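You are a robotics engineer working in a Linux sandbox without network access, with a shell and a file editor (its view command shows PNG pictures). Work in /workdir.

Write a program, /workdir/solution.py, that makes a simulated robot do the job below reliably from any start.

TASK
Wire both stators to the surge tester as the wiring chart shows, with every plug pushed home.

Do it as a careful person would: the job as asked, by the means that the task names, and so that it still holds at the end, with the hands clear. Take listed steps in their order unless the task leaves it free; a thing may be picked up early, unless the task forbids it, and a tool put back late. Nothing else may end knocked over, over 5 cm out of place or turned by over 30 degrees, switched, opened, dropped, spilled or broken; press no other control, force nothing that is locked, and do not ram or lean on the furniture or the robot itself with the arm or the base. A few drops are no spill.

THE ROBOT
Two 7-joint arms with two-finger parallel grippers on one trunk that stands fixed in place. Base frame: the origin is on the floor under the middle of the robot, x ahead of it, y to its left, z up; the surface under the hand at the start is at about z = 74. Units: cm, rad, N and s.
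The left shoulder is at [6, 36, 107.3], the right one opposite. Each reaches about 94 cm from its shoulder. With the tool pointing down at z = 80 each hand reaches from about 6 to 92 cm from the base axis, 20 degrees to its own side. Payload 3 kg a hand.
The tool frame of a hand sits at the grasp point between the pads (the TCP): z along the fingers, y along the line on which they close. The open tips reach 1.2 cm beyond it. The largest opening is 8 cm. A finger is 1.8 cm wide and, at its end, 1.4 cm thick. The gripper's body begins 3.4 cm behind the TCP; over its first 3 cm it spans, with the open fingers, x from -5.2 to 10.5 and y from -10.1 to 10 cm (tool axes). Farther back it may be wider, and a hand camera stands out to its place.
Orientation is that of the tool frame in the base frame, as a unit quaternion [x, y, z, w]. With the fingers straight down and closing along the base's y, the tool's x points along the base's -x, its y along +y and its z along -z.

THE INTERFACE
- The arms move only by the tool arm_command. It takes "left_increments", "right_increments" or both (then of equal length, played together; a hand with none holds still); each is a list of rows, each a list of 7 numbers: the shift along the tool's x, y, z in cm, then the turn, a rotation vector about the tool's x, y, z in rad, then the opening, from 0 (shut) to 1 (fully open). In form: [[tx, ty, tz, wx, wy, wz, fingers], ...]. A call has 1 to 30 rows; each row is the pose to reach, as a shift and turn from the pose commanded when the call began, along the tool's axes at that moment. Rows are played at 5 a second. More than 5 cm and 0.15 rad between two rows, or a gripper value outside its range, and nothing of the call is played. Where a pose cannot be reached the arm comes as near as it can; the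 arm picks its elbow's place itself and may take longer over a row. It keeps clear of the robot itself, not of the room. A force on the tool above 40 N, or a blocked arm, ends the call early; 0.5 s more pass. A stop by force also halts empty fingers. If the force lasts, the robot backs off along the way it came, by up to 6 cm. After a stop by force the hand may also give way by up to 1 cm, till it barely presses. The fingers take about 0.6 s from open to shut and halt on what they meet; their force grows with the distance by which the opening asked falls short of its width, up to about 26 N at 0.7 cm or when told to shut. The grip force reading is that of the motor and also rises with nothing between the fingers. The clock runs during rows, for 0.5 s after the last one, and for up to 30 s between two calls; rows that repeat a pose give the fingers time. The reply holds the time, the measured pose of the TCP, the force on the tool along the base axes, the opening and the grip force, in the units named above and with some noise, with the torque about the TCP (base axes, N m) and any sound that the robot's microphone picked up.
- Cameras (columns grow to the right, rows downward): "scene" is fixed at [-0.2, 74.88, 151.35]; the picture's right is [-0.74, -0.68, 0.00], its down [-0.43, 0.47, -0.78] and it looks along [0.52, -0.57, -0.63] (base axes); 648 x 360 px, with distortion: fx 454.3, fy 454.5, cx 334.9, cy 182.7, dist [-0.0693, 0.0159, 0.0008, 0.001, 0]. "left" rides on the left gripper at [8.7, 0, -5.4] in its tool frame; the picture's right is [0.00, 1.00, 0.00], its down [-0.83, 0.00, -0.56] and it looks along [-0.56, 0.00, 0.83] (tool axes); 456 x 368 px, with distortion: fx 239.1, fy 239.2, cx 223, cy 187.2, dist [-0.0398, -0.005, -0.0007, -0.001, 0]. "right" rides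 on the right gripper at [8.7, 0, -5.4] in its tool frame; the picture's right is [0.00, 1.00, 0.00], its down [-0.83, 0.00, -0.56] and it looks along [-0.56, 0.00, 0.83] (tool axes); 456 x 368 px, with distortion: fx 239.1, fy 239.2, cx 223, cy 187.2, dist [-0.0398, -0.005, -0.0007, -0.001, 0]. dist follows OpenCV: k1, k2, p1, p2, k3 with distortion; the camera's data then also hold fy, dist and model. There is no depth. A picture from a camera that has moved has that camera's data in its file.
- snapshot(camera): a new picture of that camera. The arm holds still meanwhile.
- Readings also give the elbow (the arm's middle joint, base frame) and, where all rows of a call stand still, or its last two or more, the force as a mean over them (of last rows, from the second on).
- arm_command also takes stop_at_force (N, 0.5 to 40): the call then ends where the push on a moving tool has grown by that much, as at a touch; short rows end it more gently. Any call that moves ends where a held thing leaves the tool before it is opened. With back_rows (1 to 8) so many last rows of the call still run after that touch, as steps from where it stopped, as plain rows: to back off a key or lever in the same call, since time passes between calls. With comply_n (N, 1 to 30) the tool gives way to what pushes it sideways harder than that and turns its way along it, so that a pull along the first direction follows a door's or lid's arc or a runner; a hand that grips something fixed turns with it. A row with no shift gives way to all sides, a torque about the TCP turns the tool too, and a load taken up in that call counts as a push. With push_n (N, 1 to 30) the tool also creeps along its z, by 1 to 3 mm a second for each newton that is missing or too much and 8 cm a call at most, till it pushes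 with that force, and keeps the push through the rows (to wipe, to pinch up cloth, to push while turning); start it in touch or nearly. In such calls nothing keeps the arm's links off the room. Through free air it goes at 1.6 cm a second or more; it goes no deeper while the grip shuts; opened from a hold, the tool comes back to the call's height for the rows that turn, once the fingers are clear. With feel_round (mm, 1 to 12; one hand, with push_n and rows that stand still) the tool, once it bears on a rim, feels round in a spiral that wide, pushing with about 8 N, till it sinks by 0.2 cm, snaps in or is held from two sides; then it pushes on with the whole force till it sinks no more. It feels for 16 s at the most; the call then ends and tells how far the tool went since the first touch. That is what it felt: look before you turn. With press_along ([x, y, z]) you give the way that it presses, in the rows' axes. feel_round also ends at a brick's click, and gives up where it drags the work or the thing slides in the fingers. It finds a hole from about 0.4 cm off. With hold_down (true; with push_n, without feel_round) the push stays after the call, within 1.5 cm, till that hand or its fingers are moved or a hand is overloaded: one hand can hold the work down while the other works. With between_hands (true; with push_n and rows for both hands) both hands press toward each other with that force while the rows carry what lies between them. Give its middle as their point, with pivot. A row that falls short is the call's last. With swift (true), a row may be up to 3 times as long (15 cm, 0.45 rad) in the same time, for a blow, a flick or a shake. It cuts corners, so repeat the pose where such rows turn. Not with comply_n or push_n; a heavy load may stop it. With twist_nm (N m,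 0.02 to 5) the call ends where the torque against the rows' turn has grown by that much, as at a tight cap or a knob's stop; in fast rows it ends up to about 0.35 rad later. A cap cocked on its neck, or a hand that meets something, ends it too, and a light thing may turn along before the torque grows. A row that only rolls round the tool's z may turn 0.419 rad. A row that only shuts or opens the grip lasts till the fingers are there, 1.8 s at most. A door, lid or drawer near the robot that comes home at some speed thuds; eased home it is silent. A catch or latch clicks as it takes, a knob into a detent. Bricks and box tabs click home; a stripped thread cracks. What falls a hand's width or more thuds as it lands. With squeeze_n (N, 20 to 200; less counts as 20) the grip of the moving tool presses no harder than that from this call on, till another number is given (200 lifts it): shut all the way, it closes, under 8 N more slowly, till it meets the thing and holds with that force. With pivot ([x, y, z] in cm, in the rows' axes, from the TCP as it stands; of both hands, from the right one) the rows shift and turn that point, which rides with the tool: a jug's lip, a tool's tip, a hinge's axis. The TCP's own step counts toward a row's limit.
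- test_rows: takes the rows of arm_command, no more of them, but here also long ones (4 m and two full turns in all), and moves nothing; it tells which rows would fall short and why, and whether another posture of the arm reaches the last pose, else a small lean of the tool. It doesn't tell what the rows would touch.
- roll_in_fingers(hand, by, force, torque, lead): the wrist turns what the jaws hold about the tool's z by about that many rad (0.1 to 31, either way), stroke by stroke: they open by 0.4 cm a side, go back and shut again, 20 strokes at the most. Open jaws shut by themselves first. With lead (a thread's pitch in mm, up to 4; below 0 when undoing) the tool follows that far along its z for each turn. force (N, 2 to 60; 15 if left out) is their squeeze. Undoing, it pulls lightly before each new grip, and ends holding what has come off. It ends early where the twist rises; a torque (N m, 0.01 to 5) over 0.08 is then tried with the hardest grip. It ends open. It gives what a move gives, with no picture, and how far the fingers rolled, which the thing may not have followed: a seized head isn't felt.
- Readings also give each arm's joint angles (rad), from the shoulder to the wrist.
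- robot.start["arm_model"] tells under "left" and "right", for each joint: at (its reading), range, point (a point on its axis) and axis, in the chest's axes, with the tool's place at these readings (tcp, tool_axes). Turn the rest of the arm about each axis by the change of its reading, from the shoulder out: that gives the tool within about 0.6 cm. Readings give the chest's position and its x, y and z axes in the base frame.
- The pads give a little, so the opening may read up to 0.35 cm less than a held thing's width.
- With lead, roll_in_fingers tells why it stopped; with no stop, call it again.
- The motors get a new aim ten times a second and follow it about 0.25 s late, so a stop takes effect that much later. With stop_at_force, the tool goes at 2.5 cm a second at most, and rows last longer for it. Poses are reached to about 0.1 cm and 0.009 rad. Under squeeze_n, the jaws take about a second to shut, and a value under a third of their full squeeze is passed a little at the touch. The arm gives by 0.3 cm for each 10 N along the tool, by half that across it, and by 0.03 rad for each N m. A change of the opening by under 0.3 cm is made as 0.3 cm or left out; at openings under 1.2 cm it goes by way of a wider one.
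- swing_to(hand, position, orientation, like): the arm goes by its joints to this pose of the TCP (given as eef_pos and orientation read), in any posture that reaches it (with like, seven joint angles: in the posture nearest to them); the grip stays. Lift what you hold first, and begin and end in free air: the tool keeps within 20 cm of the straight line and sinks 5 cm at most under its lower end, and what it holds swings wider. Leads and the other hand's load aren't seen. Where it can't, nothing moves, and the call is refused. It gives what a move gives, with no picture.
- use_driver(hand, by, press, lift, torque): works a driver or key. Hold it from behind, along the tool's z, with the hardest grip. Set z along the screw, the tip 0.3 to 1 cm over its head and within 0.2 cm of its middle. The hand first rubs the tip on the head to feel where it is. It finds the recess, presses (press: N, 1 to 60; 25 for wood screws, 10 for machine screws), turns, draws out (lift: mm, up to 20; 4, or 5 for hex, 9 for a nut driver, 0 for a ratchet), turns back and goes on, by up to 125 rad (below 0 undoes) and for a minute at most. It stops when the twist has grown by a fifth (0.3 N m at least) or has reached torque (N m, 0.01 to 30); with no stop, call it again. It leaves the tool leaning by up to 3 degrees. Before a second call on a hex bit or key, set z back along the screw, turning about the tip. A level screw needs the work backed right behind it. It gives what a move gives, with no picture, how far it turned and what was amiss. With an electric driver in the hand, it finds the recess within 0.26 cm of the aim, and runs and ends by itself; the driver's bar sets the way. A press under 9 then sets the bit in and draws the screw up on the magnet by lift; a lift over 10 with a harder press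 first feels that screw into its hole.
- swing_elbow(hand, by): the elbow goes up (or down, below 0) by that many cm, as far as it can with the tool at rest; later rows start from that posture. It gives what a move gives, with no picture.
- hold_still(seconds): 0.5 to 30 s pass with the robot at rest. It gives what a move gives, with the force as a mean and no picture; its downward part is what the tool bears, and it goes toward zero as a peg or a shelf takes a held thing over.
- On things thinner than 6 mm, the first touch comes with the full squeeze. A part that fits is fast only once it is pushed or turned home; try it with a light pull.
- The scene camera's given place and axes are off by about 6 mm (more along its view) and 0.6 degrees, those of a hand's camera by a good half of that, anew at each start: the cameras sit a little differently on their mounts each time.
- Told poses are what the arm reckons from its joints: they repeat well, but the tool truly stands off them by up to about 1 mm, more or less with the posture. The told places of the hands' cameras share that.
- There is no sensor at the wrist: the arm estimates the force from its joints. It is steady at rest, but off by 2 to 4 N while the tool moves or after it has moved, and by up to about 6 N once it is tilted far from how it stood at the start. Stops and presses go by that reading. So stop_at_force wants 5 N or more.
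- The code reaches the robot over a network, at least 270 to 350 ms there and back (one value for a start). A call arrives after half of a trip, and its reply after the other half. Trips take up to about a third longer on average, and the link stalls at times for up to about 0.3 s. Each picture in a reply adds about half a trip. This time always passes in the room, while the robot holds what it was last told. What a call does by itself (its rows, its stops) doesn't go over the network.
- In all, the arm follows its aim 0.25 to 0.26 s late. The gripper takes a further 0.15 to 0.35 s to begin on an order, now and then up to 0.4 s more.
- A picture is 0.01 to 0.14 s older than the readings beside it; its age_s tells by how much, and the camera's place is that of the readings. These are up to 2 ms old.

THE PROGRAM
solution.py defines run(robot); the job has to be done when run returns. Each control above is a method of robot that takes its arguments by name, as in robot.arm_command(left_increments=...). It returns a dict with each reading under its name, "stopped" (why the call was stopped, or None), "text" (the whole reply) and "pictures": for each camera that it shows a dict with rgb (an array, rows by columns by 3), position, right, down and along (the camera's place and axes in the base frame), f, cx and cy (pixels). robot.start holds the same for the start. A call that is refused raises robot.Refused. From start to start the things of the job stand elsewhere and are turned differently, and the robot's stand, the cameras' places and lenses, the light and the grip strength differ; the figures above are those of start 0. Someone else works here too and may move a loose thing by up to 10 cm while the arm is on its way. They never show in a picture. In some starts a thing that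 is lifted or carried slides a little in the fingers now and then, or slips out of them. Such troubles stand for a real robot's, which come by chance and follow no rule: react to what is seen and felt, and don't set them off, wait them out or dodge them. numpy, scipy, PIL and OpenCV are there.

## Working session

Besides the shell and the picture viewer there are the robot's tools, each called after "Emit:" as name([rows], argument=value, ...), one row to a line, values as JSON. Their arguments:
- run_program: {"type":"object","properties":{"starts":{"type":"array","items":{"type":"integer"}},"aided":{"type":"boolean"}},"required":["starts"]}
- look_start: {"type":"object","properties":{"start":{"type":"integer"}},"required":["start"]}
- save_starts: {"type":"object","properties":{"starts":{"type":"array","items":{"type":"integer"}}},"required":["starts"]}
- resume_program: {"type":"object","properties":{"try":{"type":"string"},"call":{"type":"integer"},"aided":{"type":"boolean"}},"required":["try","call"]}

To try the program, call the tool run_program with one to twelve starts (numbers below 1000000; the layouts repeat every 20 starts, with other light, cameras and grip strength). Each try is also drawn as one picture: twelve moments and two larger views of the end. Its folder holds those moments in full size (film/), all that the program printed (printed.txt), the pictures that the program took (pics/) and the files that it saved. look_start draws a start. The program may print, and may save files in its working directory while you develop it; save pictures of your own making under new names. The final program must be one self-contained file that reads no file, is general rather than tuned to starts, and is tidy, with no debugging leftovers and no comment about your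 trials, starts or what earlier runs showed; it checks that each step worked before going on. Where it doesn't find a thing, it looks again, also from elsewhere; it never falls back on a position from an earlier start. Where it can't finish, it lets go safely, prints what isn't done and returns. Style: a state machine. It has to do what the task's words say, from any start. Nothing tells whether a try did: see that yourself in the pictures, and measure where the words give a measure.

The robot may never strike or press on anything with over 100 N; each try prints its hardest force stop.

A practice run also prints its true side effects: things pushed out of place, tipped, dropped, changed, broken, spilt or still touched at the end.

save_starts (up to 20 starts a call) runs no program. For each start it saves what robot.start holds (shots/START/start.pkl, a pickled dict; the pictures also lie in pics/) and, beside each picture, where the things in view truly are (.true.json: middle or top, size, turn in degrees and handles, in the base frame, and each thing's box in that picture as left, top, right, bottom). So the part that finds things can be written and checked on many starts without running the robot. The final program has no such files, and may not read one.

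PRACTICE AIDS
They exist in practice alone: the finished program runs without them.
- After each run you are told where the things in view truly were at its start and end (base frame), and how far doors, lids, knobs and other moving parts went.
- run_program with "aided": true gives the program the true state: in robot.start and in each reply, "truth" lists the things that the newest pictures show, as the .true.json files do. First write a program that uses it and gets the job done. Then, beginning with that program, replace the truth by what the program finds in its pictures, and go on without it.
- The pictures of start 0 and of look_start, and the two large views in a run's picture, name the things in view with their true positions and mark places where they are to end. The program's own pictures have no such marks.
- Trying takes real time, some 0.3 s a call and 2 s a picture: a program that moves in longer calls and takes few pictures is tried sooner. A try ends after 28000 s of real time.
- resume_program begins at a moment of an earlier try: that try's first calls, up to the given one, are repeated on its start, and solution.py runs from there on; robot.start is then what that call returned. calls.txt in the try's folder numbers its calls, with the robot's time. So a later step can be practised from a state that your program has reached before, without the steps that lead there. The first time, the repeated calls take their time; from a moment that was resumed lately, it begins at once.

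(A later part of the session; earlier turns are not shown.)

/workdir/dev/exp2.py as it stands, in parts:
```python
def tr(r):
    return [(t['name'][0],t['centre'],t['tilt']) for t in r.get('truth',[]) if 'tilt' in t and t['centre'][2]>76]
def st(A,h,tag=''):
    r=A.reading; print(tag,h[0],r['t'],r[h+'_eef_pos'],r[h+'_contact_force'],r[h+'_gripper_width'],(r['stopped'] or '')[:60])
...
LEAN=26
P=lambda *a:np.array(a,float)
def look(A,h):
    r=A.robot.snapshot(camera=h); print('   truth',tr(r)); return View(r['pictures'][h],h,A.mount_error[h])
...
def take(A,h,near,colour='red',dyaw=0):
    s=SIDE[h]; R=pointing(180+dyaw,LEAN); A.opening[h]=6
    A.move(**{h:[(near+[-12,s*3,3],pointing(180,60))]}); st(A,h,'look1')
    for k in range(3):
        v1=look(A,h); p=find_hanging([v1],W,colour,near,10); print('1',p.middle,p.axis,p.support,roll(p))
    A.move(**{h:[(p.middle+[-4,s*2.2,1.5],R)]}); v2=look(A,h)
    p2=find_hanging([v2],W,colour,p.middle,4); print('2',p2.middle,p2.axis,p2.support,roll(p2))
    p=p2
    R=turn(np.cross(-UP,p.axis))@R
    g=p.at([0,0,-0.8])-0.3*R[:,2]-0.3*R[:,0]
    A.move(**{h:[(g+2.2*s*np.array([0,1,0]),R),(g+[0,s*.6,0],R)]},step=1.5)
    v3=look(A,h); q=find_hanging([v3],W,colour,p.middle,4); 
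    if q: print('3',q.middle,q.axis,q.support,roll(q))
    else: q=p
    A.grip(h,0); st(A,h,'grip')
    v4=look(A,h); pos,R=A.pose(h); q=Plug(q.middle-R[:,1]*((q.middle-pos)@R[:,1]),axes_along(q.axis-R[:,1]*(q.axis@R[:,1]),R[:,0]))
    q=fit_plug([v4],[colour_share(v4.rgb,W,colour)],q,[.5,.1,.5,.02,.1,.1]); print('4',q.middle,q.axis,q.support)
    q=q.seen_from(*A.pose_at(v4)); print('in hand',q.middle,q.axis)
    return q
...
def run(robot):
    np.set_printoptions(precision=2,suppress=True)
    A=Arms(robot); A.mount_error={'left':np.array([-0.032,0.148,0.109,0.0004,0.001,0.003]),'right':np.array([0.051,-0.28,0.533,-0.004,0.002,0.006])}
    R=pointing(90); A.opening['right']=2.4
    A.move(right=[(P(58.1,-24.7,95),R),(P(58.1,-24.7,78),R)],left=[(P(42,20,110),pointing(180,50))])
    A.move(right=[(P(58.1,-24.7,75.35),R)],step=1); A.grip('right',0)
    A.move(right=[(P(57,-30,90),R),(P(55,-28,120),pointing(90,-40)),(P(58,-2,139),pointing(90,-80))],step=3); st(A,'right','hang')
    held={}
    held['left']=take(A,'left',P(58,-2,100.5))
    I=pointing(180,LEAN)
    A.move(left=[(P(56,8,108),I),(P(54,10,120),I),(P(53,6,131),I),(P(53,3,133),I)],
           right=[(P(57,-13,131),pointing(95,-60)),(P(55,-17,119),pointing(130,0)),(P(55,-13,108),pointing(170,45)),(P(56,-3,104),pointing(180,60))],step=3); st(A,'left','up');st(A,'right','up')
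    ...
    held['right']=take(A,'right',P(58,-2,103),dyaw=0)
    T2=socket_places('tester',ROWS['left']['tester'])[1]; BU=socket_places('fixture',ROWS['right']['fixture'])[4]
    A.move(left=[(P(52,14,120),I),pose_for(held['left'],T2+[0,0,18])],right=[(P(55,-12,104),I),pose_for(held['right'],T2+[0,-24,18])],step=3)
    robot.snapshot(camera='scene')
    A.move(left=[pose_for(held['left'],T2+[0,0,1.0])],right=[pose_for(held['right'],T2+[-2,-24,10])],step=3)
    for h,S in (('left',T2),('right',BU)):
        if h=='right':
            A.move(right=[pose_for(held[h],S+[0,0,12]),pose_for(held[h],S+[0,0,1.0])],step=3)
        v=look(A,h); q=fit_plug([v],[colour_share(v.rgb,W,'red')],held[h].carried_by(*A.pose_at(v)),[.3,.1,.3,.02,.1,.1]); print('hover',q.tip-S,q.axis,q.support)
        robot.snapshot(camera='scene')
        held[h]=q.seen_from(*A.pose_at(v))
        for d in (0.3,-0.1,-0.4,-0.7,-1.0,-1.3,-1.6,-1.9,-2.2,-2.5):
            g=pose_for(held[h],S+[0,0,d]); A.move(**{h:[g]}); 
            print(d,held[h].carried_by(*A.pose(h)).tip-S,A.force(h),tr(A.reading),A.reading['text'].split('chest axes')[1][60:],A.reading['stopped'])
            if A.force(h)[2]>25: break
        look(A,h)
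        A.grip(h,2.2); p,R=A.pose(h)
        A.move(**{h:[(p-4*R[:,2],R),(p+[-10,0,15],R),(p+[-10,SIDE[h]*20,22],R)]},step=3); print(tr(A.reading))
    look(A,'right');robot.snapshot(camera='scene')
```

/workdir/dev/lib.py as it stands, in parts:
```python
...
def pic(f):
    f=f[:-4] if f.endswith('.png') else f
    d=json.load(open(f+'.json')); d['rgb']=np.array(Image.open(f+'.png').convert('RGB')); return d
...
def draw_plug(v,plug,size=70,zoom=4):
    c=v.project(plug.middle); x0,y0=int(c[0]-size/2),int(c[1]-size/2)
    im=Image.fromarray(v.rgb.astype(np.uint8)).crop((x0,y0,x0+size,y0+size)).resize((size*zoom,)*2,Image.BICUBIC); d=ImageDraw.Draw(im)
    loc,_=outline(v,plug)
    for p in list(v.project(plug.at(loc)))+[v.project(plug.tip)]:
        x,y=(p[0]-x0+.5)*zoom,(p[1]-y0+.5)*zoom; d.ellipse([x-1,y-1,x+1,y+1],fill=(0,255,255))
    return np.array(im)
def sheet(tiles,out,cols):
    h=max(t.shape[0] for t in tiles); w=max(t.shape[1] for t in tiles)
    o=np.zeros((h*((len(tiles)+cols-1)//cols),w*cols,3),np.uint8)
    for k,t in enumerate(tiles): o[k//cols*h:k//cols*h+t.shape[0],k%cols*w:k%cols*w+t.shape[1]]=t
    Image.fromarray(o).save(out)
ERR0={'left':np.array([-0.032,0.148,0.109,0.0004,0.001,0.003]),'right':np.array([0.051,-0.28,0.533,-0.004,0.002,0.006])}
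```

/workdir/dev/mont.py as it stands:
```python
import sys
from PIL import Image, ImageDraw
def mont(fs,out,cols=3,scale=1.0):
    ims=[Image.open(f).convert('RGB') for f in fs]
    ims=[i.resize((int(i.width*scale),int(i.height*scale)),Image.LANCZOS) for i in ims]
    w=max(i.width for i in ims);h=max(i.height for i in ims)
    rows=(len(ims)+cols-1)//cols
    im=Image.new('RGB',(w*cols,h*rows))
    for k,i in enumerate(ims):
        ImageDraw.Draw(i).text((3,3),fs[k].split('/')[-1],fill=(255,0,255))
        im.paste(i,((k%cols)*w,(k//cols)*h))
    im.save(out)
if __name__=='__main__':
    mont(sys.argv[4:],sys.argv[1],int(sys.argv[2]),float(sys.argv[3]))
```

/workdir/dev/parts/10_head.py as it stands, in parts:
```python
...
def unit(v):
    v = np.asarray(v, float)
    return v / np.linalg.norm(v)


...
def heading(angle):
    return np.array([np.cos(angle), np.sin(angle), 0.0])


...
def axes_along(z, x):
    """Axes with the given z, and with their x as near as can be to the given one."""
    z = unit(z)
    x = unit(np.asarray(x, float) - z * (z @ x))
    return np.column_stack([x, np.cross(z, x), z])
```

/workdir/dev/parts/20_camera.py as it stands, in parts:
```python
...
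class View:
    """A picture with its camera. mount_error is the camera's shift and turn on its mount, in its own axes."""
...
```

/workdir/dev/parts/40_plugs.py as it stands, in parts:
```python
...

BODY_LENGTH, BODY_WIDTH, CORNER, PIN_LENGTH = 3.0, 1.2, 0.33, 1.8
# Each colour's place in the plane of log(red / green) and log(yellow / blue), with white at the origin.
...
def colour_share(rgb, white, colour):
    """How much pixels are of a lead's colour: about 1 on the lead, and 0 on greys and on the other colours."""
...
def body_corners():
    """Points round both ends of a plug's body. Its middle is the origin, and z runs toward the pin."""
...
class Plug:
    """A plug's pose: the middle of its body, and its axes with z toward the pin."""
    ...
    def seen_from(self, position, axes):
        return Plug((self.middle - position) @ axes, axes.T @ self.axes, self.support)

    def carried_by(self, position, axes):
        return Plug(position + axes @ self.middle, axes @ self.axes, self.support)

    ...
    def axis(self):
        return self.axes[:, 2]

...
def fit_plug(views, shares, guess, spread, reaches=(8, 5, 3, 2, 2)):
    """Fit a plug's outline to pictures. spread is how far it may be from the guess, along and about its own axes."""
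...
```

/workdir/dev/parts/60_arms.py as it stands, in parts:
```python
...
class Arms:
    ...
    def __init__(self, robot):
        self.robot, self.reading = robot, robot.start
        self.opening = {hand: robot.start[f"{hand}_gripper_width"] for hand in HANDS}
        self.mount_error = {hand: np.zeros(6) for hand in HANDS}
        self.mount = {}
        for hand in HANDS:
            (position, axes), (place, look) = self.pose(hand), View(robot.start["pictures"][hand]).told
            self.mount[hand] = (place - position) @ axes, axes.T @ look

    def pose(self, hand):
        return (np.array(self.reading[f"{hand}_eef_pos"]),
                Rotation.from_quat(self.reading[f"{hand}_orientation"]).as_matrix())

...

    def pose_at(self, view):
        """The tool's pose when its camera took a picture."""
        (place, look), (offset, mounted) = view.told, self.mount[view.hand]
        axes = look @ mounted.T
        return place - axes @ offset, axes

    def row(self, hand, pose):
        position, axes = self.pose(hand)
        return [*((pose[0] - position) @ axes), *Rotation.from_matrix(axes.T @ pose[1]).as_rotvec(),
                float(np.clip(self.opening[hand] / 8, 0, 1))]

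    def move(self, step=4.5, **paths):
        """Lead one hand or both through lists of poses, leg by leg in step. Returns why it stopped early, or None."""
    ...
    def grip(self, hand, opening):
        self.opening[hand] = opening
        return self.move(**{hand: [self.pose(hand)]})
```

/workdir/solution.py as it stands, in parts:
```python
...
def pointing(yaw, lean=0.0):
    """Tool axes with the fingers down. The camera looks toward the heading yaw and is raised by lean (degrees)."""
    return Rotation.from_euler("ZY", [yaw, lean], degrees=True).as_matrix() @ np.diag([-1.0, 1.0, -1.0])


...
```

Emit:
run_program(starts=[0], aided=true)

```text
start 0: the program crashed; ended at 40 s after 23 calls; force stops 1, the hardest at 50 N; side effects: surge plug1a is still touched; surge lead red1 is still touched; picture: runs/008_start0/film.png
truly, at the start (base frame, cm): red test lead middle [33.2, 33.9, 74.3]; red plug middle [36.8, 22.9, 74.6], turned 128.0 degrees; red plug middle [40.3, 24.7, 74.6], turned 133.0 degrees; red test lead middle [56.0, -35.0, 74.3]; red plug middle [54.0, -23.6, 74.6], turned 92.0 degrees; red plug middle [58.1, -23.6, 74.6], turned 93.0 degrees; yellow test lead middle [49.2, -39.1, 74.3]; yellow plug middle [46.7, -27.8, 74.6], turned 154.0 degrees; yellow plug middle [49.7, -27.5, 74.6], turned 97.0 degrees; yellow test lead middle [63.1, 32.5, 74.3]; yellow plug middle [61.3, 21.0, 74.6], turned 96.0 degrees; yellow plug middle [65.3, 21.1, 74.6], turned 88.0 degrees; blue test lead middle [72.8, -32.7, 74.3]; blue plug middle [68.2, -22.0, 74.6], turned 97.0 degrees; blue plug middle [72.1, -21.1, 74.6], turned 108.0 degrees; blue test lead middle [47.6, 33.0, 74.3]
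truly, at the end (base frame, cm): red test lead middle [33.2, 33.9, 74.3]; red plug middle [36.8, 22.9, 74.6], turned 128.0 degrees; red plug middle [40.3, 24.7, 74.6], turned 133.0 degrees; red test lead middle [53.8, 1.2, 117.2]; red plug middle [53.4, 4.5, 129.2], turned 88.0 degrees; red plug middle [53.4, -0.6, 99.7], turned 163.0 degrees; yellow test lead middle [49.2, -39.1, 74.3]; yellow plug middle [46.7, -27.8, 74.6], turned 154.0 degrees; yellow plug middle [49.7, -27.5, 74.6], turned 97.0 degrees; yellow test lead middle [63.1, 32.5, 74.3]; yellow plug middle [61.3, 21.0, 74.6], turned 96.0 degrees; yellow plug middle [65.3, 21.1, 74.6], turned 88.0 degrees; blue test lead middle [72.8, -32.7, 74.3]; blue plug middle [68.2, -22.0, 74.6], turned 97.0 degrees; blue plug middle [72.1, -21.1, 74.6], turned 108.0 degrees; blue test lead middle [47.6, 33.0, 74.3]
hang r 16.8 [58.05, -2.11, 139.13] [-2.8, 4.1, 3.4] 1.13 
look1 l 18.6 [45.97, 1.03, 103.5] [-2.6, 0.7, 0.2] 6.01 
   truth [('r', [57.6, -0.7, 100.1], 5), ('r', [58.0, -1.2, 140.0], 170)]
1 [58.15 -0.74 99.87] [-0.02  0.08 -1.  ] 0.9754523125281164 -5
   truth [('r', [57.6, -1.0, 100.1], 4), ('r', [58.0, -1.2, 140.0], 170)]
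1 [58.08 -1.06 99.87] [-0.01  0.07 -1.  ] 0.9788804454063812 -5
   truth [('r', [57.5, -1.3, 100.1], 4), ('r', [58.0, -1.2, 140.0], 170)]
1 [58.01 -1.35 99.87] [-0.01  0.06 -1.  ] 0.980827935215268 -5
   truth [('r', [57.5, -1.8, 100.1], 3), ('r', [58.0, -1.2, 140.0], 170)]
2 [ 57.43  -1.86 100.23] [-0.02  0.05 -1.  ] 0.8875993067066978 -1
   truth [('r', [57.4, -2.3, 100.1], 3), ('r', [58.1, -1.2, 140.0], 170)]
3 [ 57.5   -2.3  100.54] [ 0.01  0.06 -1.  ] 0.6799377157677118 -3
grip l 26.8 [57.02, -1.2, 101.2] [-1.3, 0.4, 0.8] 1.17 
   truth [('r', [57.3, -1.2, 100.1], 3), ('r', [58.1, -1.2, 140.0], 170)]
4 [ 57.18  -1.16 100.09] [-0.01  0.05 -1.  ] 0.8666981994402734
in hand [-0.3   0.01  1.07] [-0.43  0.    0.9 ]
up l 33.6 [53.07, 4.6, 130.01] [-1.7, 0.5, -8.4] 1.13 stopped in row 28 (right hand): the force on the tool passed
up r 33.6 [55.69, -7.08, 107.79] [2.8, 1.2, 12.4] 1.13 stopped in row 28 (right hand): the force on the tool passed
   truth [('r', [53.4, 4.6, 128.9], 4), ('r', [55.5, -7.0, 106.4], 39)]
   truth [('r', [53.4, 4.6, 128.9], 4), ('r', [55.5, -7.0, 106.4], 39)]
[('r', [53.4, 4.5, 129.2], 4), ('r', [54.9, -4.7, 106.0], 40)]
look1 r 39.3 [46.22, -5.1, 105.67] [1.0, 2.7, 2.9] 6.01 
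   truth [('r', [53.4, 4.5, 129.3], 4), ('r', [62.4, 4.0, 101.1], 57)]
1 [ 60.9    3.01 101.65] [ 0.35 -0.32 -0.88] 0.864373755159372 -33
   truth [('r', [53.4, 4.5, 129.2], 4), ('r', [45.5, -1.8, 101.3], 80)]
Traceback (most recent call last):
  File "solution.py", line 466, in run
    held['right']=take(A,'right',P(58,-2,103),dyaw=0)
                  ~~~~^^^^^^^^^^^^^^^^^^^^^^^^^^^^^^^
  File "solution.py", line 434, in take
    v1=look(A,h); p=find_hanging([v1],W,colour,near,10); print('1',p.middle,p.axis,p.support,roll(p))
                                                                   ^^^^^^^^
AttributeError: 'NoneType' object has no attribute 'middle'
```

View /workdir/runs/008_start0/film.png

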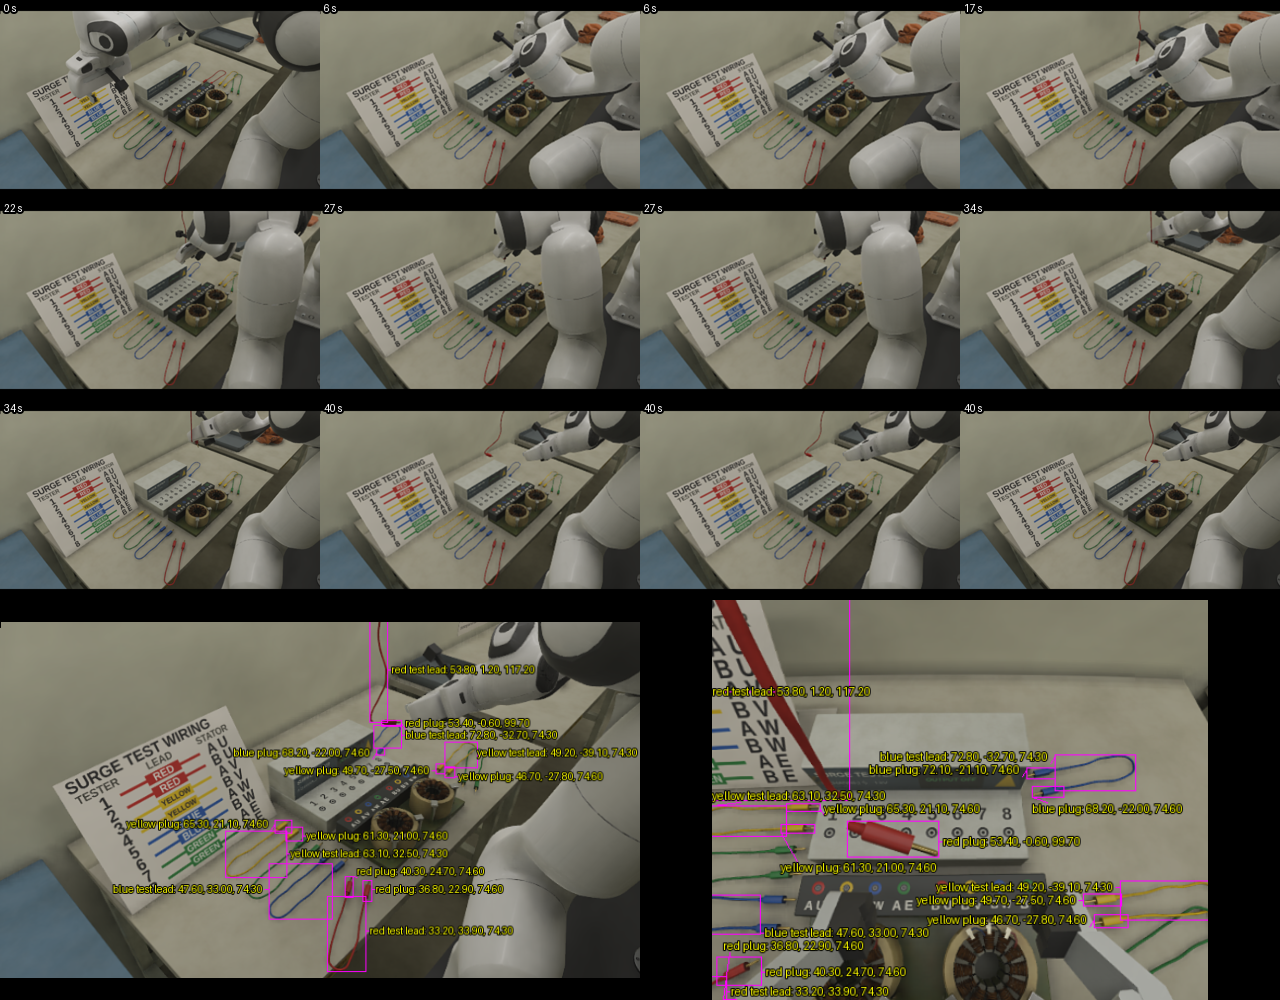

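```bash
cd /workdir; ls runs/008_start0/pics | grep png | tr '\n' ' '; cat runs/008_start0/calls.txt | tr '\n' ';'; python3 dev/mont.py /tmp/m.png 3 1.0 $(ls runs/008_start0/pics/*.png | tail -6)
```

```text
000_left.png 000_right.png 000_scene.png 009_left.png 010_left.png 011_left.png 014_left.png 016_left.png 018_left.png 022_left.png 023_scene.png 024_right.png 027_right.png 029_right.png 1 5.8 s arm_command;2 7.6 s arm_command;3 9.0 s arm_command;4 10.4 s arm_command;5 16.8 s arm_command;6 18.6 s arm_command;7 18.9 s snapshot;8 19.4 s snapshot;9 19.9 s snapshot;10 21.9 s arm_command;11 22.2 s snapshot;12 24.3 s arm_command;13 24.6 s snapshot;14 26.8 s arm_command;15 27.1 s snapshot;16 33.6 s arm_command;17 34.0 s snapshot;18 34.4 s snapshot;19 34.8 s snapshot;20 37.9 s arm_command;21 39.3 s arm_command;22 39.6 s snapshot;23 40.1 s snapshot;
```

View /tmp/m.png

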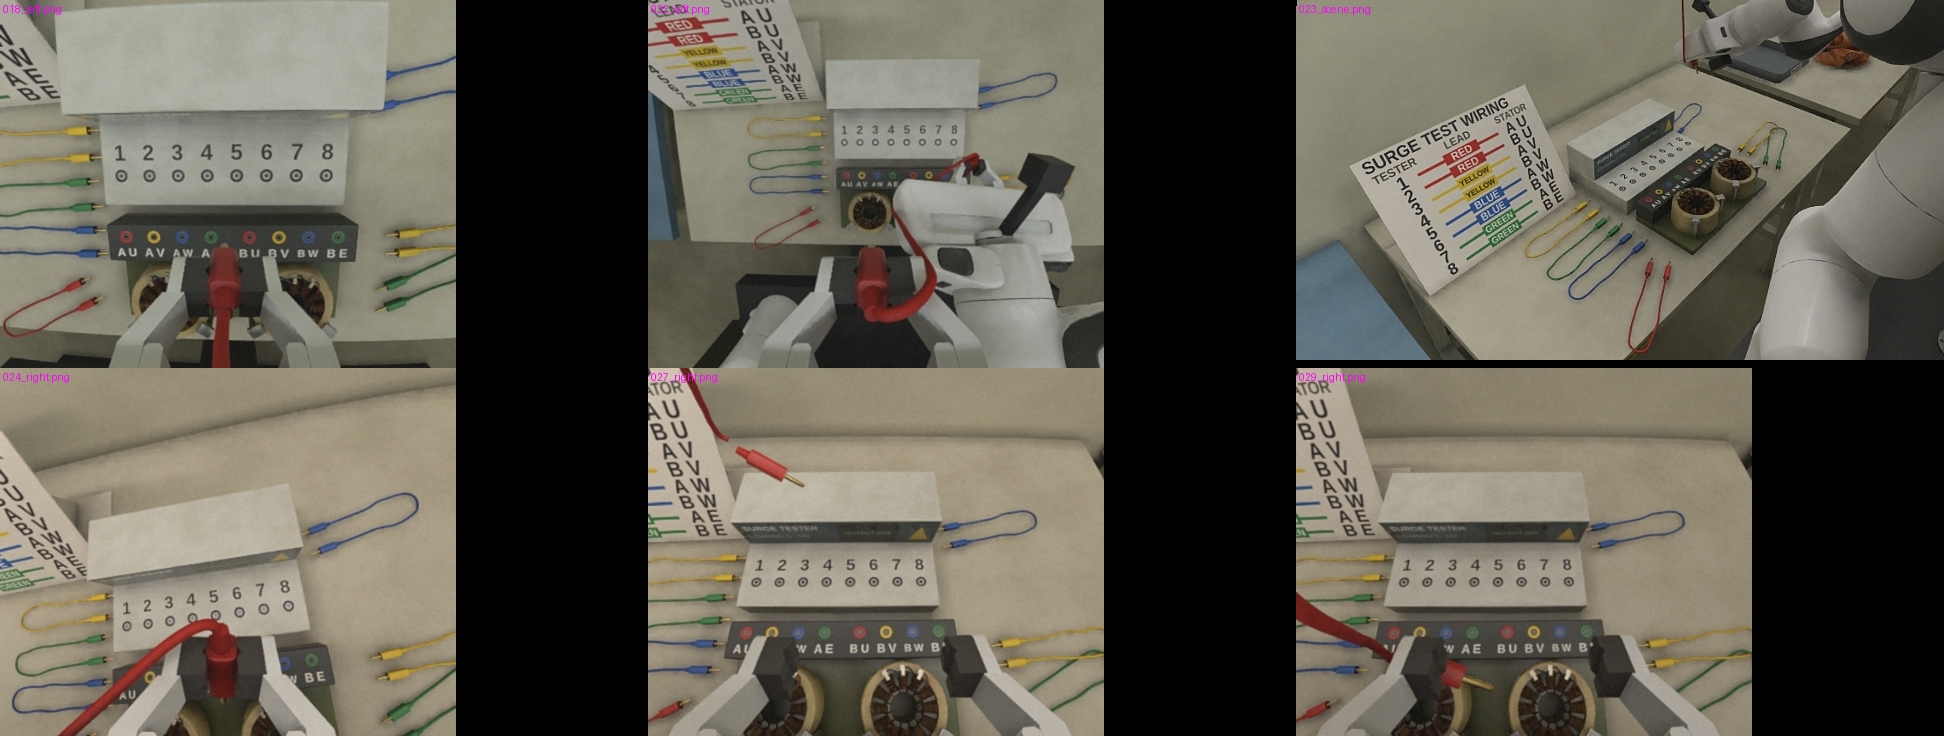

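```bash
cd /workdir; cat > /tmp/a.py <<'E'
import sys; sys.path.insert(0,'dev')
import lib
from lib import *
W=np.array([1.06,1.015,.926])
data=[('009',[57.6,-0.7,100.1],[-0.02,0.08,-1],-5),('010',[57.6,-1.0,100.1],[-0.01,0.07,-1],-5),('011',[57.5,-1.3,100.1],[-0.01,.06,-1],-5),('014',[57.5,-1.8,100.1],[-.02,.05,-1],-1),('016',[57.4,-2.3,100.1],[0,.06,-1],-3),('018',[57.3,-1.2,100.1],[-.01,.05,-1],0)]
tiles=[]
for L,Wd,C in ((3.0,1.2,.33),(3.1,1.25,.33),(3.1,1.3,.35),(3.2,1.3,.35),(3.2,1.2,.3)):
    lib.BODY_LENGTH,lib.BODY_WIDTH,lib.CORNER=L,Wd,C; lib.BODY_CORNERS=lib.body_corners(); print(L,Wd,C)
    for n,c,a,r in data:
        v=View(pic('runs/008_start0/pics/%s_left'%n),'left',ERR0['left'])
        g=Plug(np.array(c)-0.4*unit(a),axes_along(a,heading(np.radians(r))))
        p=fit_plug([v],[colour_share(v.rgb,W,'red')],g,[2,2,2,.1,.1,.3])
        print('  ',n,p.middle-g.middle,p.axis,round(p.support,2))
        if L==3.0: tiles.append(draw_plug(v,g,90,4))
sheet(tiles,'/tmp/m.png',3)
E
python3 /tmp/a.py
```

```text
3.0 1.2 0.33
   009 [ 0.588 -0.017 -0.683] [-0.031  0.083 -0.996] 0.97
   010 [ 0.485 -0.035 -0.636] [-0.02   0.07  -0.997] 0.97
   011 [ 0.524 -0.034 -0.646] [-0.01   0.059 -0.998] 0.98
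   014 [-0.078 -0.038 -0.276] [-0.022  0.049 -0.999] 0.89
   016 [ 0.015  0.019 -0.257] [-0.009  0.059 -0.998] 0.83
   018 [-0.126  0.057 -0.419] [-0.008  0.043 -0.999] 0.87
3.1 1.25 0.33
   009 [ 1.042 -0.082 -1.18 ] [-0.022  0.081 -0.996] 0.97
   010 [ 0.975 -0.118 -1.176] [-0.016  0.069 -0.997] 0.98
   011 [ 1.029 -0.131 -1.198] [-0.012  0.059 -0.998] 0.98
   014 [-0.167 -0.162 -0.705] [-0.019  0.052 -0.998] 0.88
   016 [-0.212 -0.013 -0.662] [ 0.     0.062 -0.998] 0.8
   018 [-0.358  0.076 -0.826] [-0.004  0.044 -0.999] 0.87
3.1 1.3 0.35
   009 [ 1.358 -0.129 -1.509] [-0.04   0.083 -0.996] 0.95
   010 [ 1.299 -0.174 -1.519] [-0.038  0.072 -0.997] 0.96
   011 [ 1.368 -0.198 -1.558] [-0.037  0.064 -0.997] 0.97
   014 [-0.241 -0.264 -1.044] [-0.014  0.063 -0.998] 0.89
   016 [-0.362 -0.033 -0.922] [-0.     0.061 -0.998] 0.81
   018 [-0.55   0.092 -1.152] [ 0.016  0.044 -0.999] 0.88
3.2 1.3 0.35
   009 [ 1.536 -0.153 -1.708] [-0.032  0.083 -0.996] 0.97
   010 [ 1.449 -0.198 -1.692] [-0.021  0.07  -0.997] 0.98
   011 [ 1.489 -0.221 -1.703] [-0.015  0.059 -0.998] 0.98
   014 [-0.244 -0.267 -1.08 ] [-0.018  0.054 -0.998] 0.89
   016 [-0.396 -0.038 -1.004] [-0.007  0.06  -0.998] 0.8
   018 [-0.566  0.094 -1.196] [-0.     0.045 -0.999] 0.88
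3.2 1.2 0.3
   009 [ 0.853 -0.053 -0.99 ] [ 0.014  0.076 -0.997] 0.98
   010 [ 0.778 -0.084 -0.969] [ 0.016  0.064 -0.998] 0.97
   011 [ 0.748 -0.075 -0.907] [ 0.037  0.049 -0.998] 0.98
   014 [-0.111 -0.082 -0.465] [-0.025  0.039 -0.999] 0.87
   016 [-0.13  -0.004 -0.53 ] [-0.002  0.061 -0.998] 0.78
   018 [-0.182  0.066 -0.548] [-0.042  0.046 -0.998] 0.88
```

View /tmp/m.png

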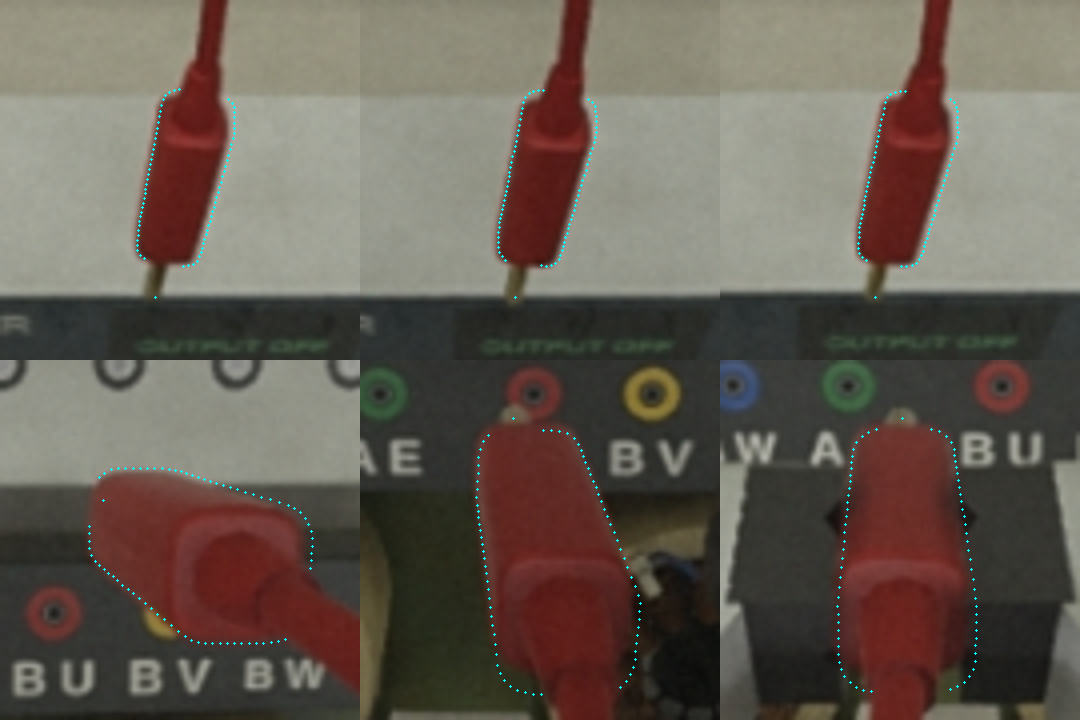

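```bash
cd /workdir; cat > /tmp/a.py <<'E'
import sys; sys.path.insert(0,'dev')
import lib
from lib import *
W=np.array([1.06,1.015,.926])
data=[('009',[57.6,-0.7,100.1],[-0.02,0.08,-1],-5),('010',[57.6,-1.0,100.1],[-0.01,0.07,-1],-5),('011',[57.5,-1.3,100.1],[-0.01,.06,-1],-5),('014',[57.5,-1.8,100.1],[-.02,.05,-1],-1),('016',[57.4,-2.3,100.1],[0,.06,-1],-3),('018',[57.3,-1.2,100.1],[-.01,.05,-1],0)]
V=[View(pic('runs/008_start0/pics/%s_left'%n),'left',ERR0['left']) for n,*_ in data]
S=[colour_share(v.rgb,W,'red') for v in V]
def corners(L,Wd,C,b):
    angles=np.radians(np.arange(4)[:,None]*90+np.linspace(0,90,7)); mid=np.radians(np.arange(4)[:,None]*90+45); reach=(Wd/2-C)*np.sqrt(2)
    out=[]
    for z,r in ((-L/2,C-b),(-L/2+b,C),(L/2-b,C),(L/2,C-b)):
        out.append(np.c_[(reach*np.cos(mid)+r*np.cos(angles)).ravel(),(reach*np.sin(mid)+r*np.sin(angles)).ravel(),np.full(28,z)])
    return np.vstack(out)
for prm in [(3.0,1.2,.33,.1),(3.0,1.2,.33,.15),(3.0,1.2,.4,.1),(3.0,1.2,.33,.2),(3.0,1.15,.33,.1),(3.0,1.15,.3,.15),(3.0,1.17,.3,.12),(2.9,1.16,.3,.05),(3.0,1.2,.45,.15)]:
    lib.BODY_CORNERS=corners(*prm); res=[]
    for v,s,(n,c,a,r) in zip(V,S,data):
        g=Plug(np.array(c)-0.4*unit(a),axes_along(a,heading(np.radians(r))))
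        p=fit_plug([v],[s],g,[2,2,2,.1,.1,.3])
        res.append([(p.middle-g.middle)@unit(g.middle-v.position),p.axis[0],p.support])
    res=np.array(res); print(prm,res[:,0].round(2),res[:,1].round(2),res[:,2].round(2))
E
python3 /tmp/a.py
```

```text
(3.0, 1.2, 0.33, 0.1) [0.47 0.45 0.46 0.2  0.04 0.32] [-0.07 -0.06 -0.05 -0.01  0.    0.03] [0.95 0.96 0.96 0.88 0.8  0.88]
(3.0, 1.2, 0.33, 0.15) [ 0.28  0.21  0.24  0.15 -0.06  0.28] [-0.08 -0.07 -0.07 -0.01  0.01  0.05] [0.94 0.95 0.95 0.86 0.86 0.88]
(3.0, 1.2, 0.4, 0.1) [ 0.36  0.27  0.33 -0.13 -0.2   0.23] [-0.08 -0.07 -0.07 -0.03 -0.01  0.04] [0.95 0.96 0.96 0.88 0.85 0.88]
(3.0, 1.2, 0.33, 0.2) [-0.11 -0.05 -0.05  0.11 -0.15  0.24] [-0.09 -0.09 -0.08 -0.    0.02  0.08] [0.93 0.94 0.94 0.86 0.84 0.88]
(3.0, 1.15, 0.33, 0.1) [ 0.01 -0.06 -0.09 -0.23 -0.35 -0.08] [-0.05 -0.05 -0.03 -0.02 -0.01  0.01] [0.97 0.97 0.98 0.88 0.85 0.87]
(3.0, 1.15, 0.3, 0.15) [-0.17 -0.21 -0.19 -0.15 -0.35 -0.07] [-0.06 -0.06 -0.05 -0.01  0.    0.02] [0.96 0.96 0.96 0.88 0.85 0.89]
(3.0, 1.17, 0.3, 0.12) [ 0.15  0.12  0.11  0.05 -0.15  0.13] [-0.05 -0.05 -0.04 -0.01  0.    0.02] [0.96 0.97 0.97 0.87 0.82 0.87]
(2.9, 1.16, 0.3, 0.05) [ 0.13  0.09  0.11 -0.02 -0.14  0.07] [-0.04 -0.04 -0.03 -0.01  0.    0.01] [0.97 0.97 0.97 0.88 0.83 0.87]
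(3.0, 1.2, 0.45, 0.15) [-0.57 -0.52 -0.08 -0.4  -0.38  0.13] [-0.04 -0.06 -0.09 -0.04  0.01  0.08] [0.94 0.97 0.93 0.83 0.85 0.85]
```

```bash
cd /workdir; python3 - <<'E'
import re
p='dev/parts/40_plugs.py'; s=open(p).read()
s=s.replace("BODY_LENGTH, BODY_WIDTH, CORNER, PIN_LENGTH = 3.0, 1.2, 0.33, 1.8","BODY_LENGTH, BODY_WIDTH, CORNER, PIN_LENGTH = 2.88, 1.15, 0.3, 1.86")
open(p,'w').write(s)
p='dev/parts/60_arms.py'; s=open(p).read()
a=s.index("        self.mount = {}"); b=s.index("    def pose(self")
s=s[:a]+"\n"+s[b:]
a=s.index("    def pose_at("); b=s.index("    def row(")
s=s[:a]+s[b:]
open(p,'w').write(s)
s=open('dev/exp2.py').read()
s=s.replace("*A.pose_at(v4)","*A.pose(h)").replace("*A.pose_at(v)","*A.pose(h)")
a=s.index("    R=pointing(90); A.opening['right']=2.4"); b=s.index("    held['right']=take")
s=s[:a]+'''    A.opening={'left':0,'right':0}; held={}
    v=look(A,'left'); g=Plug([-0.3,0,1.07],axes_along([-.43,0,.9],[1,0,0])).carried_by(*A.pose('left'))
    q=fit_plug([v],[colour_share(v.rgb,W,'red')],g,[.5,.1,.5,.02,.1,.1]); print(q.middle,q.axis,q.support); held['left']=q.seen_from(*A.pose('left'))
    I=pointing(180,LEAN); F=axes_along([0,1,-0.5],[1,0,0.5])
    A.move(left=[(P(56,5,110),I),(P(54,6,120),I),(P(54,5,128),I),(P(54,4,133),I)],
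           right=[(P(57,-9,134),pointing(90,-80)),(P(56,-12,125),pointing(90,-80)),(P(55,-10,117),axes_along([0,1,-.3],[1,0,-1])),(P(54,-6,112),F)],step=3); st(A,'left','up');st(A,'right','up')
    look(A,'left'); robot.snapshot(camera='scene');look(A,'right')
    A.grip('right',4); print(tr(A.reading))
    A.move(right=[(P(50,-13,110),F)],step=1.5); print(tr(A.reading))
    for k in range(4): robot.hold_still(seconds=0.5); look(A,'left')
'''+s[b:]
s=s.replace("P(58,-2,103),dyaw=0","P(57,-2,103),dyaw=0")
open('dev/exp3.py','w').write(s)
E
cat dev/parts/*.py dev/exp3.py > solution.py
```

```text
(no output)
```

Emit:
resume_program(try="008_start0", call=14, aided=true)

```text
start 0: the program ran to its end; ended at 98 s after 54 calls; force stops 0; side effects: none; picture: runs/009_start0/film.png
truly, at the start (base frame, cm): red test lead middle [33.2, 33.9, 74.3]; red plug middle [36.8, 22.9, 74.6], turned 128.0 degrees; red plug middle [40.3, 24.7, 74.6], turned 133.0 degrees; red test lead middle [56.0, -35.0, 74.3]; red plug middle [54.0, -23.6, 74.6], turned 92.0 degrees; red plug middle [58.1, -23.6, 74.6], turned 93.0 degrees; yellow test lead middle [49.2, -39.1, 74.3]; yellow plug middle [46.7, -27.8, 74.6], turned 154.0 degrees; yellow plug middle [49.7, -27.5, 74.6], turned 97.0 degrees; yellow test lead middle [63.1, 32.5, 74.3]; yellow plug middle [61.3, 21.0, 74.6], turned 96.0 degrees; yellow plug middle [65.3, 21.1, 74.6], turned 88.0 degrees; blue test lead middle [72.8, -32.7, 74.3]; blue plug middle [68.2, -22.0, 74.6], turned 97.0 degrees; blue plug middle [72.1, -21.1, 74.6], turned 108.0 degrees; blue test lead middle [47.6, 33.0, 74.3]
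truly, at the end (base frame, cm): red test lead middle [33.2, 33.9, 74.3]; red plug middle [36.8, 22.9, 74.6], turned 128.0 degrees; red plug middle [40.3, 24.7, 74.6], turned 133.0 degrees; red test lead middle [54.5, -0.6, 81.7]; red plug middle [59.0, 9.5, 80.1], turned 87.0 degrees; red plug middle [44.3, -10.0, 82.2], turned 13.0 degrees; yellow test lead middle [49.2, -39.1, 74.3]; yellow plug middle [46.7, -27.8, 74.6], turned 154.0 degrees; yellow plug middle [49.7, -27.5, 74.6], turned 97.0 degrees; yellow test lead middle [63.1, 32.5, 74.3]; yellow plug middle [61.3, 21.0, 74.6], turned 96.0 degrees; yellow plug middle [65.3, 21.1, 74.6], turned 88.0 degrees; blue test lead middle [72.8, -32.7, 74.3]; blue plug middle [68.2, -22.0, 74.6], turned 97.0 degrees; blue plug middle [72.1, -21.1, 74.6], turned 108.0 degrees; blue test lead middle [47.6, 33.0, 74.3]
.8228479151315891 44
   truth [('r', [54.5, 4.0, 131.9], 1), ('r', [56.4, 0.7, 103.0], 17)]
3 [ 56.5    0.83 103.86] [ 0.25 -0.12 -0.96] 0.8710102734401098 -45
grip r 60.1 [55.59, 0.12, 104.52] [2.1, 0.3, 1.9] 1.33 
   truth [('r', [54.5, 3.9, 131.9], 1), ('r', [56.5, -0.1, 103.1], 17)]
4 [ 56.79   0.11 104.66] [ 0.07 -0.11 -0.99] 0.6312758175551915
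in hand [1.02 0.01 0.64] [-0.57  0.01  0.82]
   truth [('r', [59.0, 9.5, 82.8], 1), ('r', [56.6, -14.4, 90.7], 12)]
hover [-0.07 -0.04  0.91] [-0.01  0.   -1.  ] 0.7608067155452886
0.3 [-0.04 -0.08  0.3 ] [-0.8  1.   0.4] [('r', [59.0, 9.5, 82.2], 1), ('r', [56.6, -14.4, 90.7], 12)]  None
-0.1 [ 0.08  0.03 -0.11] [-2.1  1.  -0.8] [('r', [59.1, 9.6, 81.8], 1), ('r', [56.6, -14.4, 90.7], 12)]  None
-0.4 [ 0.04  0.02 -0.18] [0.  0.7 4. ] [('r', [59.0, 9.6, 81.8], 0), ('r', [56.6, -14.5, 90.7], 12)] , 1.0]] None
-0.7 [ 0.04 -0.04 -0.67] [-0.2 -0.8  6. ] [('r', [59.1, 9.5, 81.2], 1), ('r', [56.6, -14.4, 90.7], 12)]  None
-1.0 [ 0.04 -0.04 -1.07] [ 4.4 -3.2  3.1] [('r', [59.1, 9.5, 80.9], 0), ('r', [56.6, -14.5, 90.7], 12)] , 1.0]] None
-1.3 [ 0.05 -0.06 -1.18] [ 3.5 -1.8  5.3] [('r', [59.1, 9.5, 80.7], 0), ('r', [56.6, -14.5, 90.7], 12)]  None
-1.6 [ 0.05 -0.05 -1.35] [ 3.6 -2.1 12.3] [('r', [59.0, 9.5, 80.6], 0), ('r', [56.6, -14.5, 90.7], 12)] , 1.0]] None
-1.9 [ 0.02 -0.04 -1.82] [ 3.8 -2.7 12.4] [('r', [59.0, 9.5, 80.1], 1), ('r', [56.6, -14.5, 90.7], 12)] , 1.0]]
heard: snap None
-2.2 [ 0.01 -0.03 -1.83] [ 3.2 -2.  20.6] [('r', [59.0, 9.5, 80.1], 1), ('r', [56.6, -14.5, 90.7], 12)] , 1.0]] None
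-2.5 [-0.03 -0.02 -1.92] [ 1.6 -1.  34.1] [('r', [59.0, 9.5, 80.1], 1), ('r', [56.6, -14.5, 90.7], 12)] , 1.0]] None
   truth [('r', [59.0, 9.5, 80.1], 1), ('r', [56.6, -14.5, 90.7], 12)]
[('r', [59.0, 9.5, 80.1], 1), ('r', [56.6, -14.5, 90.7], 12)]
   truth [('r', [59.0, 9.5, 80.1], 1), ('r', [50.7, -3.5, 82.9], 12)]
hover [ 0.31 -0.    0.94] [ 0.07 -0.01 -1.  ] 0.6296482103391633
0.3 [ 0.1  -0.1   0.41] [ 3.4 -0.8  7.8] [('r', [59.0, 9.5, 80.1], 1), ('r', [50.7, -3.6, 82.4], 9)] , 1.0]] None
-0.1 [ 0.05 -0.04  0.35] [ 1.7 -3.8 19.1] [('r', [59.0, 9.5, 80.1], 1), ('r', [50.6, -3.5, 82.4], 11)] , 1.0]] None
-0.4 [-0.1  -0.04 -0.19] [ 0.9 -5.2 27.3] [('r', [59.0, 9.5, 80.1], 1), ('r', [50.6, -3.5, 82.3], 13)] , 1.0]] None
   truth [('r', [59.0, 9.5, 80.1], 1), ('r', [50.6, -3.5, 82.3], 13)]
[('r', [59.0, 9.5, 80.1], 1), ('r', [44.3, -10.0, 82.2], 90)]
   truth [('r', [59.0, 9.5, 80.1], 1), ('r', [44.3, -10.0, 82.2], 90)]
```

```bash
cd /workdir; head -30 runs/009_start0/printed.txt; ls runs/009_start0/pics | grep png | tr '\n' ' '; cat runs/009_start0/calls.txt | tr '\n' ';'; python3 dev/mont.py /tmp/m.png 4 1.0 $(ls runs/009_start0/pics/*.png | grep -v scene| tail -16)
```

```text
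   truth [('r', [57.3, -1.2, 100.1], 3), ('r', [58.1, -1.2, 140.0], 170)]
[ 57.38  -1.16 100.42] [-0.01  0.04 -1.  ] 0.8642995743728081
up l 36.2 [54.12, 3.92, 133.0] [-1.8, -0.1, 0.5] 1.17 
up r 36.2 [54.03, -5.94, 111.98] [-1.2, 5.7, 4.6] 1.13 
   truth [('r', [54.4, 3.9, 131.9], 1), ('r', [53.0, -5.6, 111.3], 69)]
   truth [('r', [54.4, 3.9, 131.9], 1), ('r', [53.0, -5.6, 111.3], 69)]
[('r', [54.4, 3.9, 131.9], 1), ('r', [59.2, 5.8, 103.8], 20)]
[('r', [54.4, 3.9, 131.9], 1), ('r', [54.5, 1.7, 103.2], 12)]
   truth [('r', [54.4, 3.9, 131.9], 1), ('r', [59.5, 1.8, 103.2], 21)]
   truth [('r', [54.4, 3.9, 131.9], 1), ('r', [54.2, -0.5, 103.2], 14)]
   truth [('r', [54.4, 3.9, 131.9], 1), ('r', [58.7, 1.5, 103.1], 20)]
   truth [('r', [54.4, 3.9, 131.9], 1), ('r', [54.7, -0.3, 103.1], 15)]
look1 r 52.0 [45.06, -4.96, 105.94] [0.7, 2.6, 3.5] 6.01 
   truth [('r', [54.4, 4.0, 131.9], 1), ('r', [56.2, 0.6, 103.0], 17)]
1 [ 56.15   0.8  103.28] [ 0.23 -0.13 -0.96] 0.939551674225732 -42
   truth [('r', [54.4, 4.0, 131.9], 1), ('r', [56.3, 0.6, 103.0], 17)]
1 [ 56.34   0.85 103.18] [ 0.22 -0.15 -0.96] 0.9260553273135557 -42
   truth [('r', [54.4, 4.0, 131.9], 1), ('r', [56.3, 0.6, 103.0], 17)]
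1 [ 56.31   0.82 103.22] [ 0.23 -0.14 -0.96] 0.9309194609885578 -41
   truth [('r', [54.4, 3.9, 131.9], 1), ('r', [56.3, 0.6, 103.0], 17)]
2 [ 56.23   0.66 103.69] [ 0.22 -0.09 -0.97] 0.8228479151315891 44
   truth [('r', [54.5, 4.0, 131.9], 1), ('r', [56.4, 0.7, 103.0], 17)]
3 [ 56.5    0.83 103.86] [ 0.25 -0.12 -0.96] 0.8710102734401098 -45
grip r 60.1 [55.59, 0.12, 104.52] [2.1, 0.3, 1.9] 1.33 
   truth [('r', [54.5, 3.9, 131.9], 1), ('r', [56.5, -0.1, 103.1], 17)]
4 [ 56.79   0.11 104.66] [ 0.07 -0.11 -0.99] 0.6312758175551915
in hand [1.02 0.01 0.64] [-0.57  0.01  0.82]
   truth [('r', [59.0, 9.5, 82.8], 1), ('r', [56.6, -14.4, 90.7], 12)]
hover [-0.07 -0.04  0.91] [-0.01  0.   -1.  ] 0.7608067155452886
0.3 [-0.04 -0.08  0.3 ] [-0.8  1.   0.4] [('r', [59.0, 9.5, 82.2], 1), ('r', [56.6, -14.4, 90.7], 12)]  None
019_left.png 023_left.png 024_scene.png 025_right.png 030_left.png 032_left.png 034_left.png 037_left.png 039_right.png 040_right.png 042_right.png 044_right.png 046_right.png 049_right.png 052_scene.png 054_left.png 055_scene.png 068_left.png 073_right.png 074_scene.png 078_right.png 082_right.png 083_scene.png 1 5.8 s arm_command;2 7.6 s arm_command;3 9.0 s arm_command;4 10.4 s arm_command;5 16.8 s arm_command;6 18.6 s arm_command;7 18.9 s snapshot;8 19.4 s snapshot;9 19.9 s snapshot;10 21.9 s arm_command;11 22.2 s snapshot;12 24.3 s arm_command;13 24.6 s snapshot;14 26.8 s arm_command;15 27.1 s snapshot;16 36.2 s arm_command;17 36.5 s snapshot;18 36.9 s snapshot;19 37.4 s snapshot;20 38.9 s arm_command;21 41.0 s arm_command;22 42.3 s hold_still;23 42.6 s snapshot;24 44.0 s hold_still;25 44.3 s snapshot;26 45.8 s hold_still;27 46.0 s snapshot;28 47.5 s hold_still;29 47.8 s snapshot;30 52.0 s arm_command;31 52.3 s snapshot;32 52.9 s snapshot;33 53.4 s snapshot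;34 55.5 s arm_command;35 55.8 s snapshot;36 57.8 s arm_command;37 58.1 s snapshot;38 60.1 s arm_command;39 60.4 s snapshot;40 64.0 s arm_command;41 64.3 s snapshot;42 66.6 s arm_command;43 67.0 s snapshot;44 67.4 s snapshot;45 68.5 s arm_command;46 69.5 s arm_command;47 70.5 s arm_command;48 71.5 s arm_command;49 72.7 s arm_command;50 73.7 s arm_command;51 74.6 s arm_command;52 75.6 s arm_command;53 76.7 s arm_command;54 77.7 s arm_command;55 78.0 s snapshot;56 80.4 s arm_command;57 84.2 s arm_command;58 86.9 s arm_command;59 87.2 s snapshot;60 87.8 s snapshot;61 88.9 s arm_command;62 89.9 s arm_command;63 90.9 s arm_command;64 91.2 s snapshot;65 93.6 s arm_command;66 97.4 s arm_command;67 97.7 s snapshot;68 98.2 s snapshot;
```

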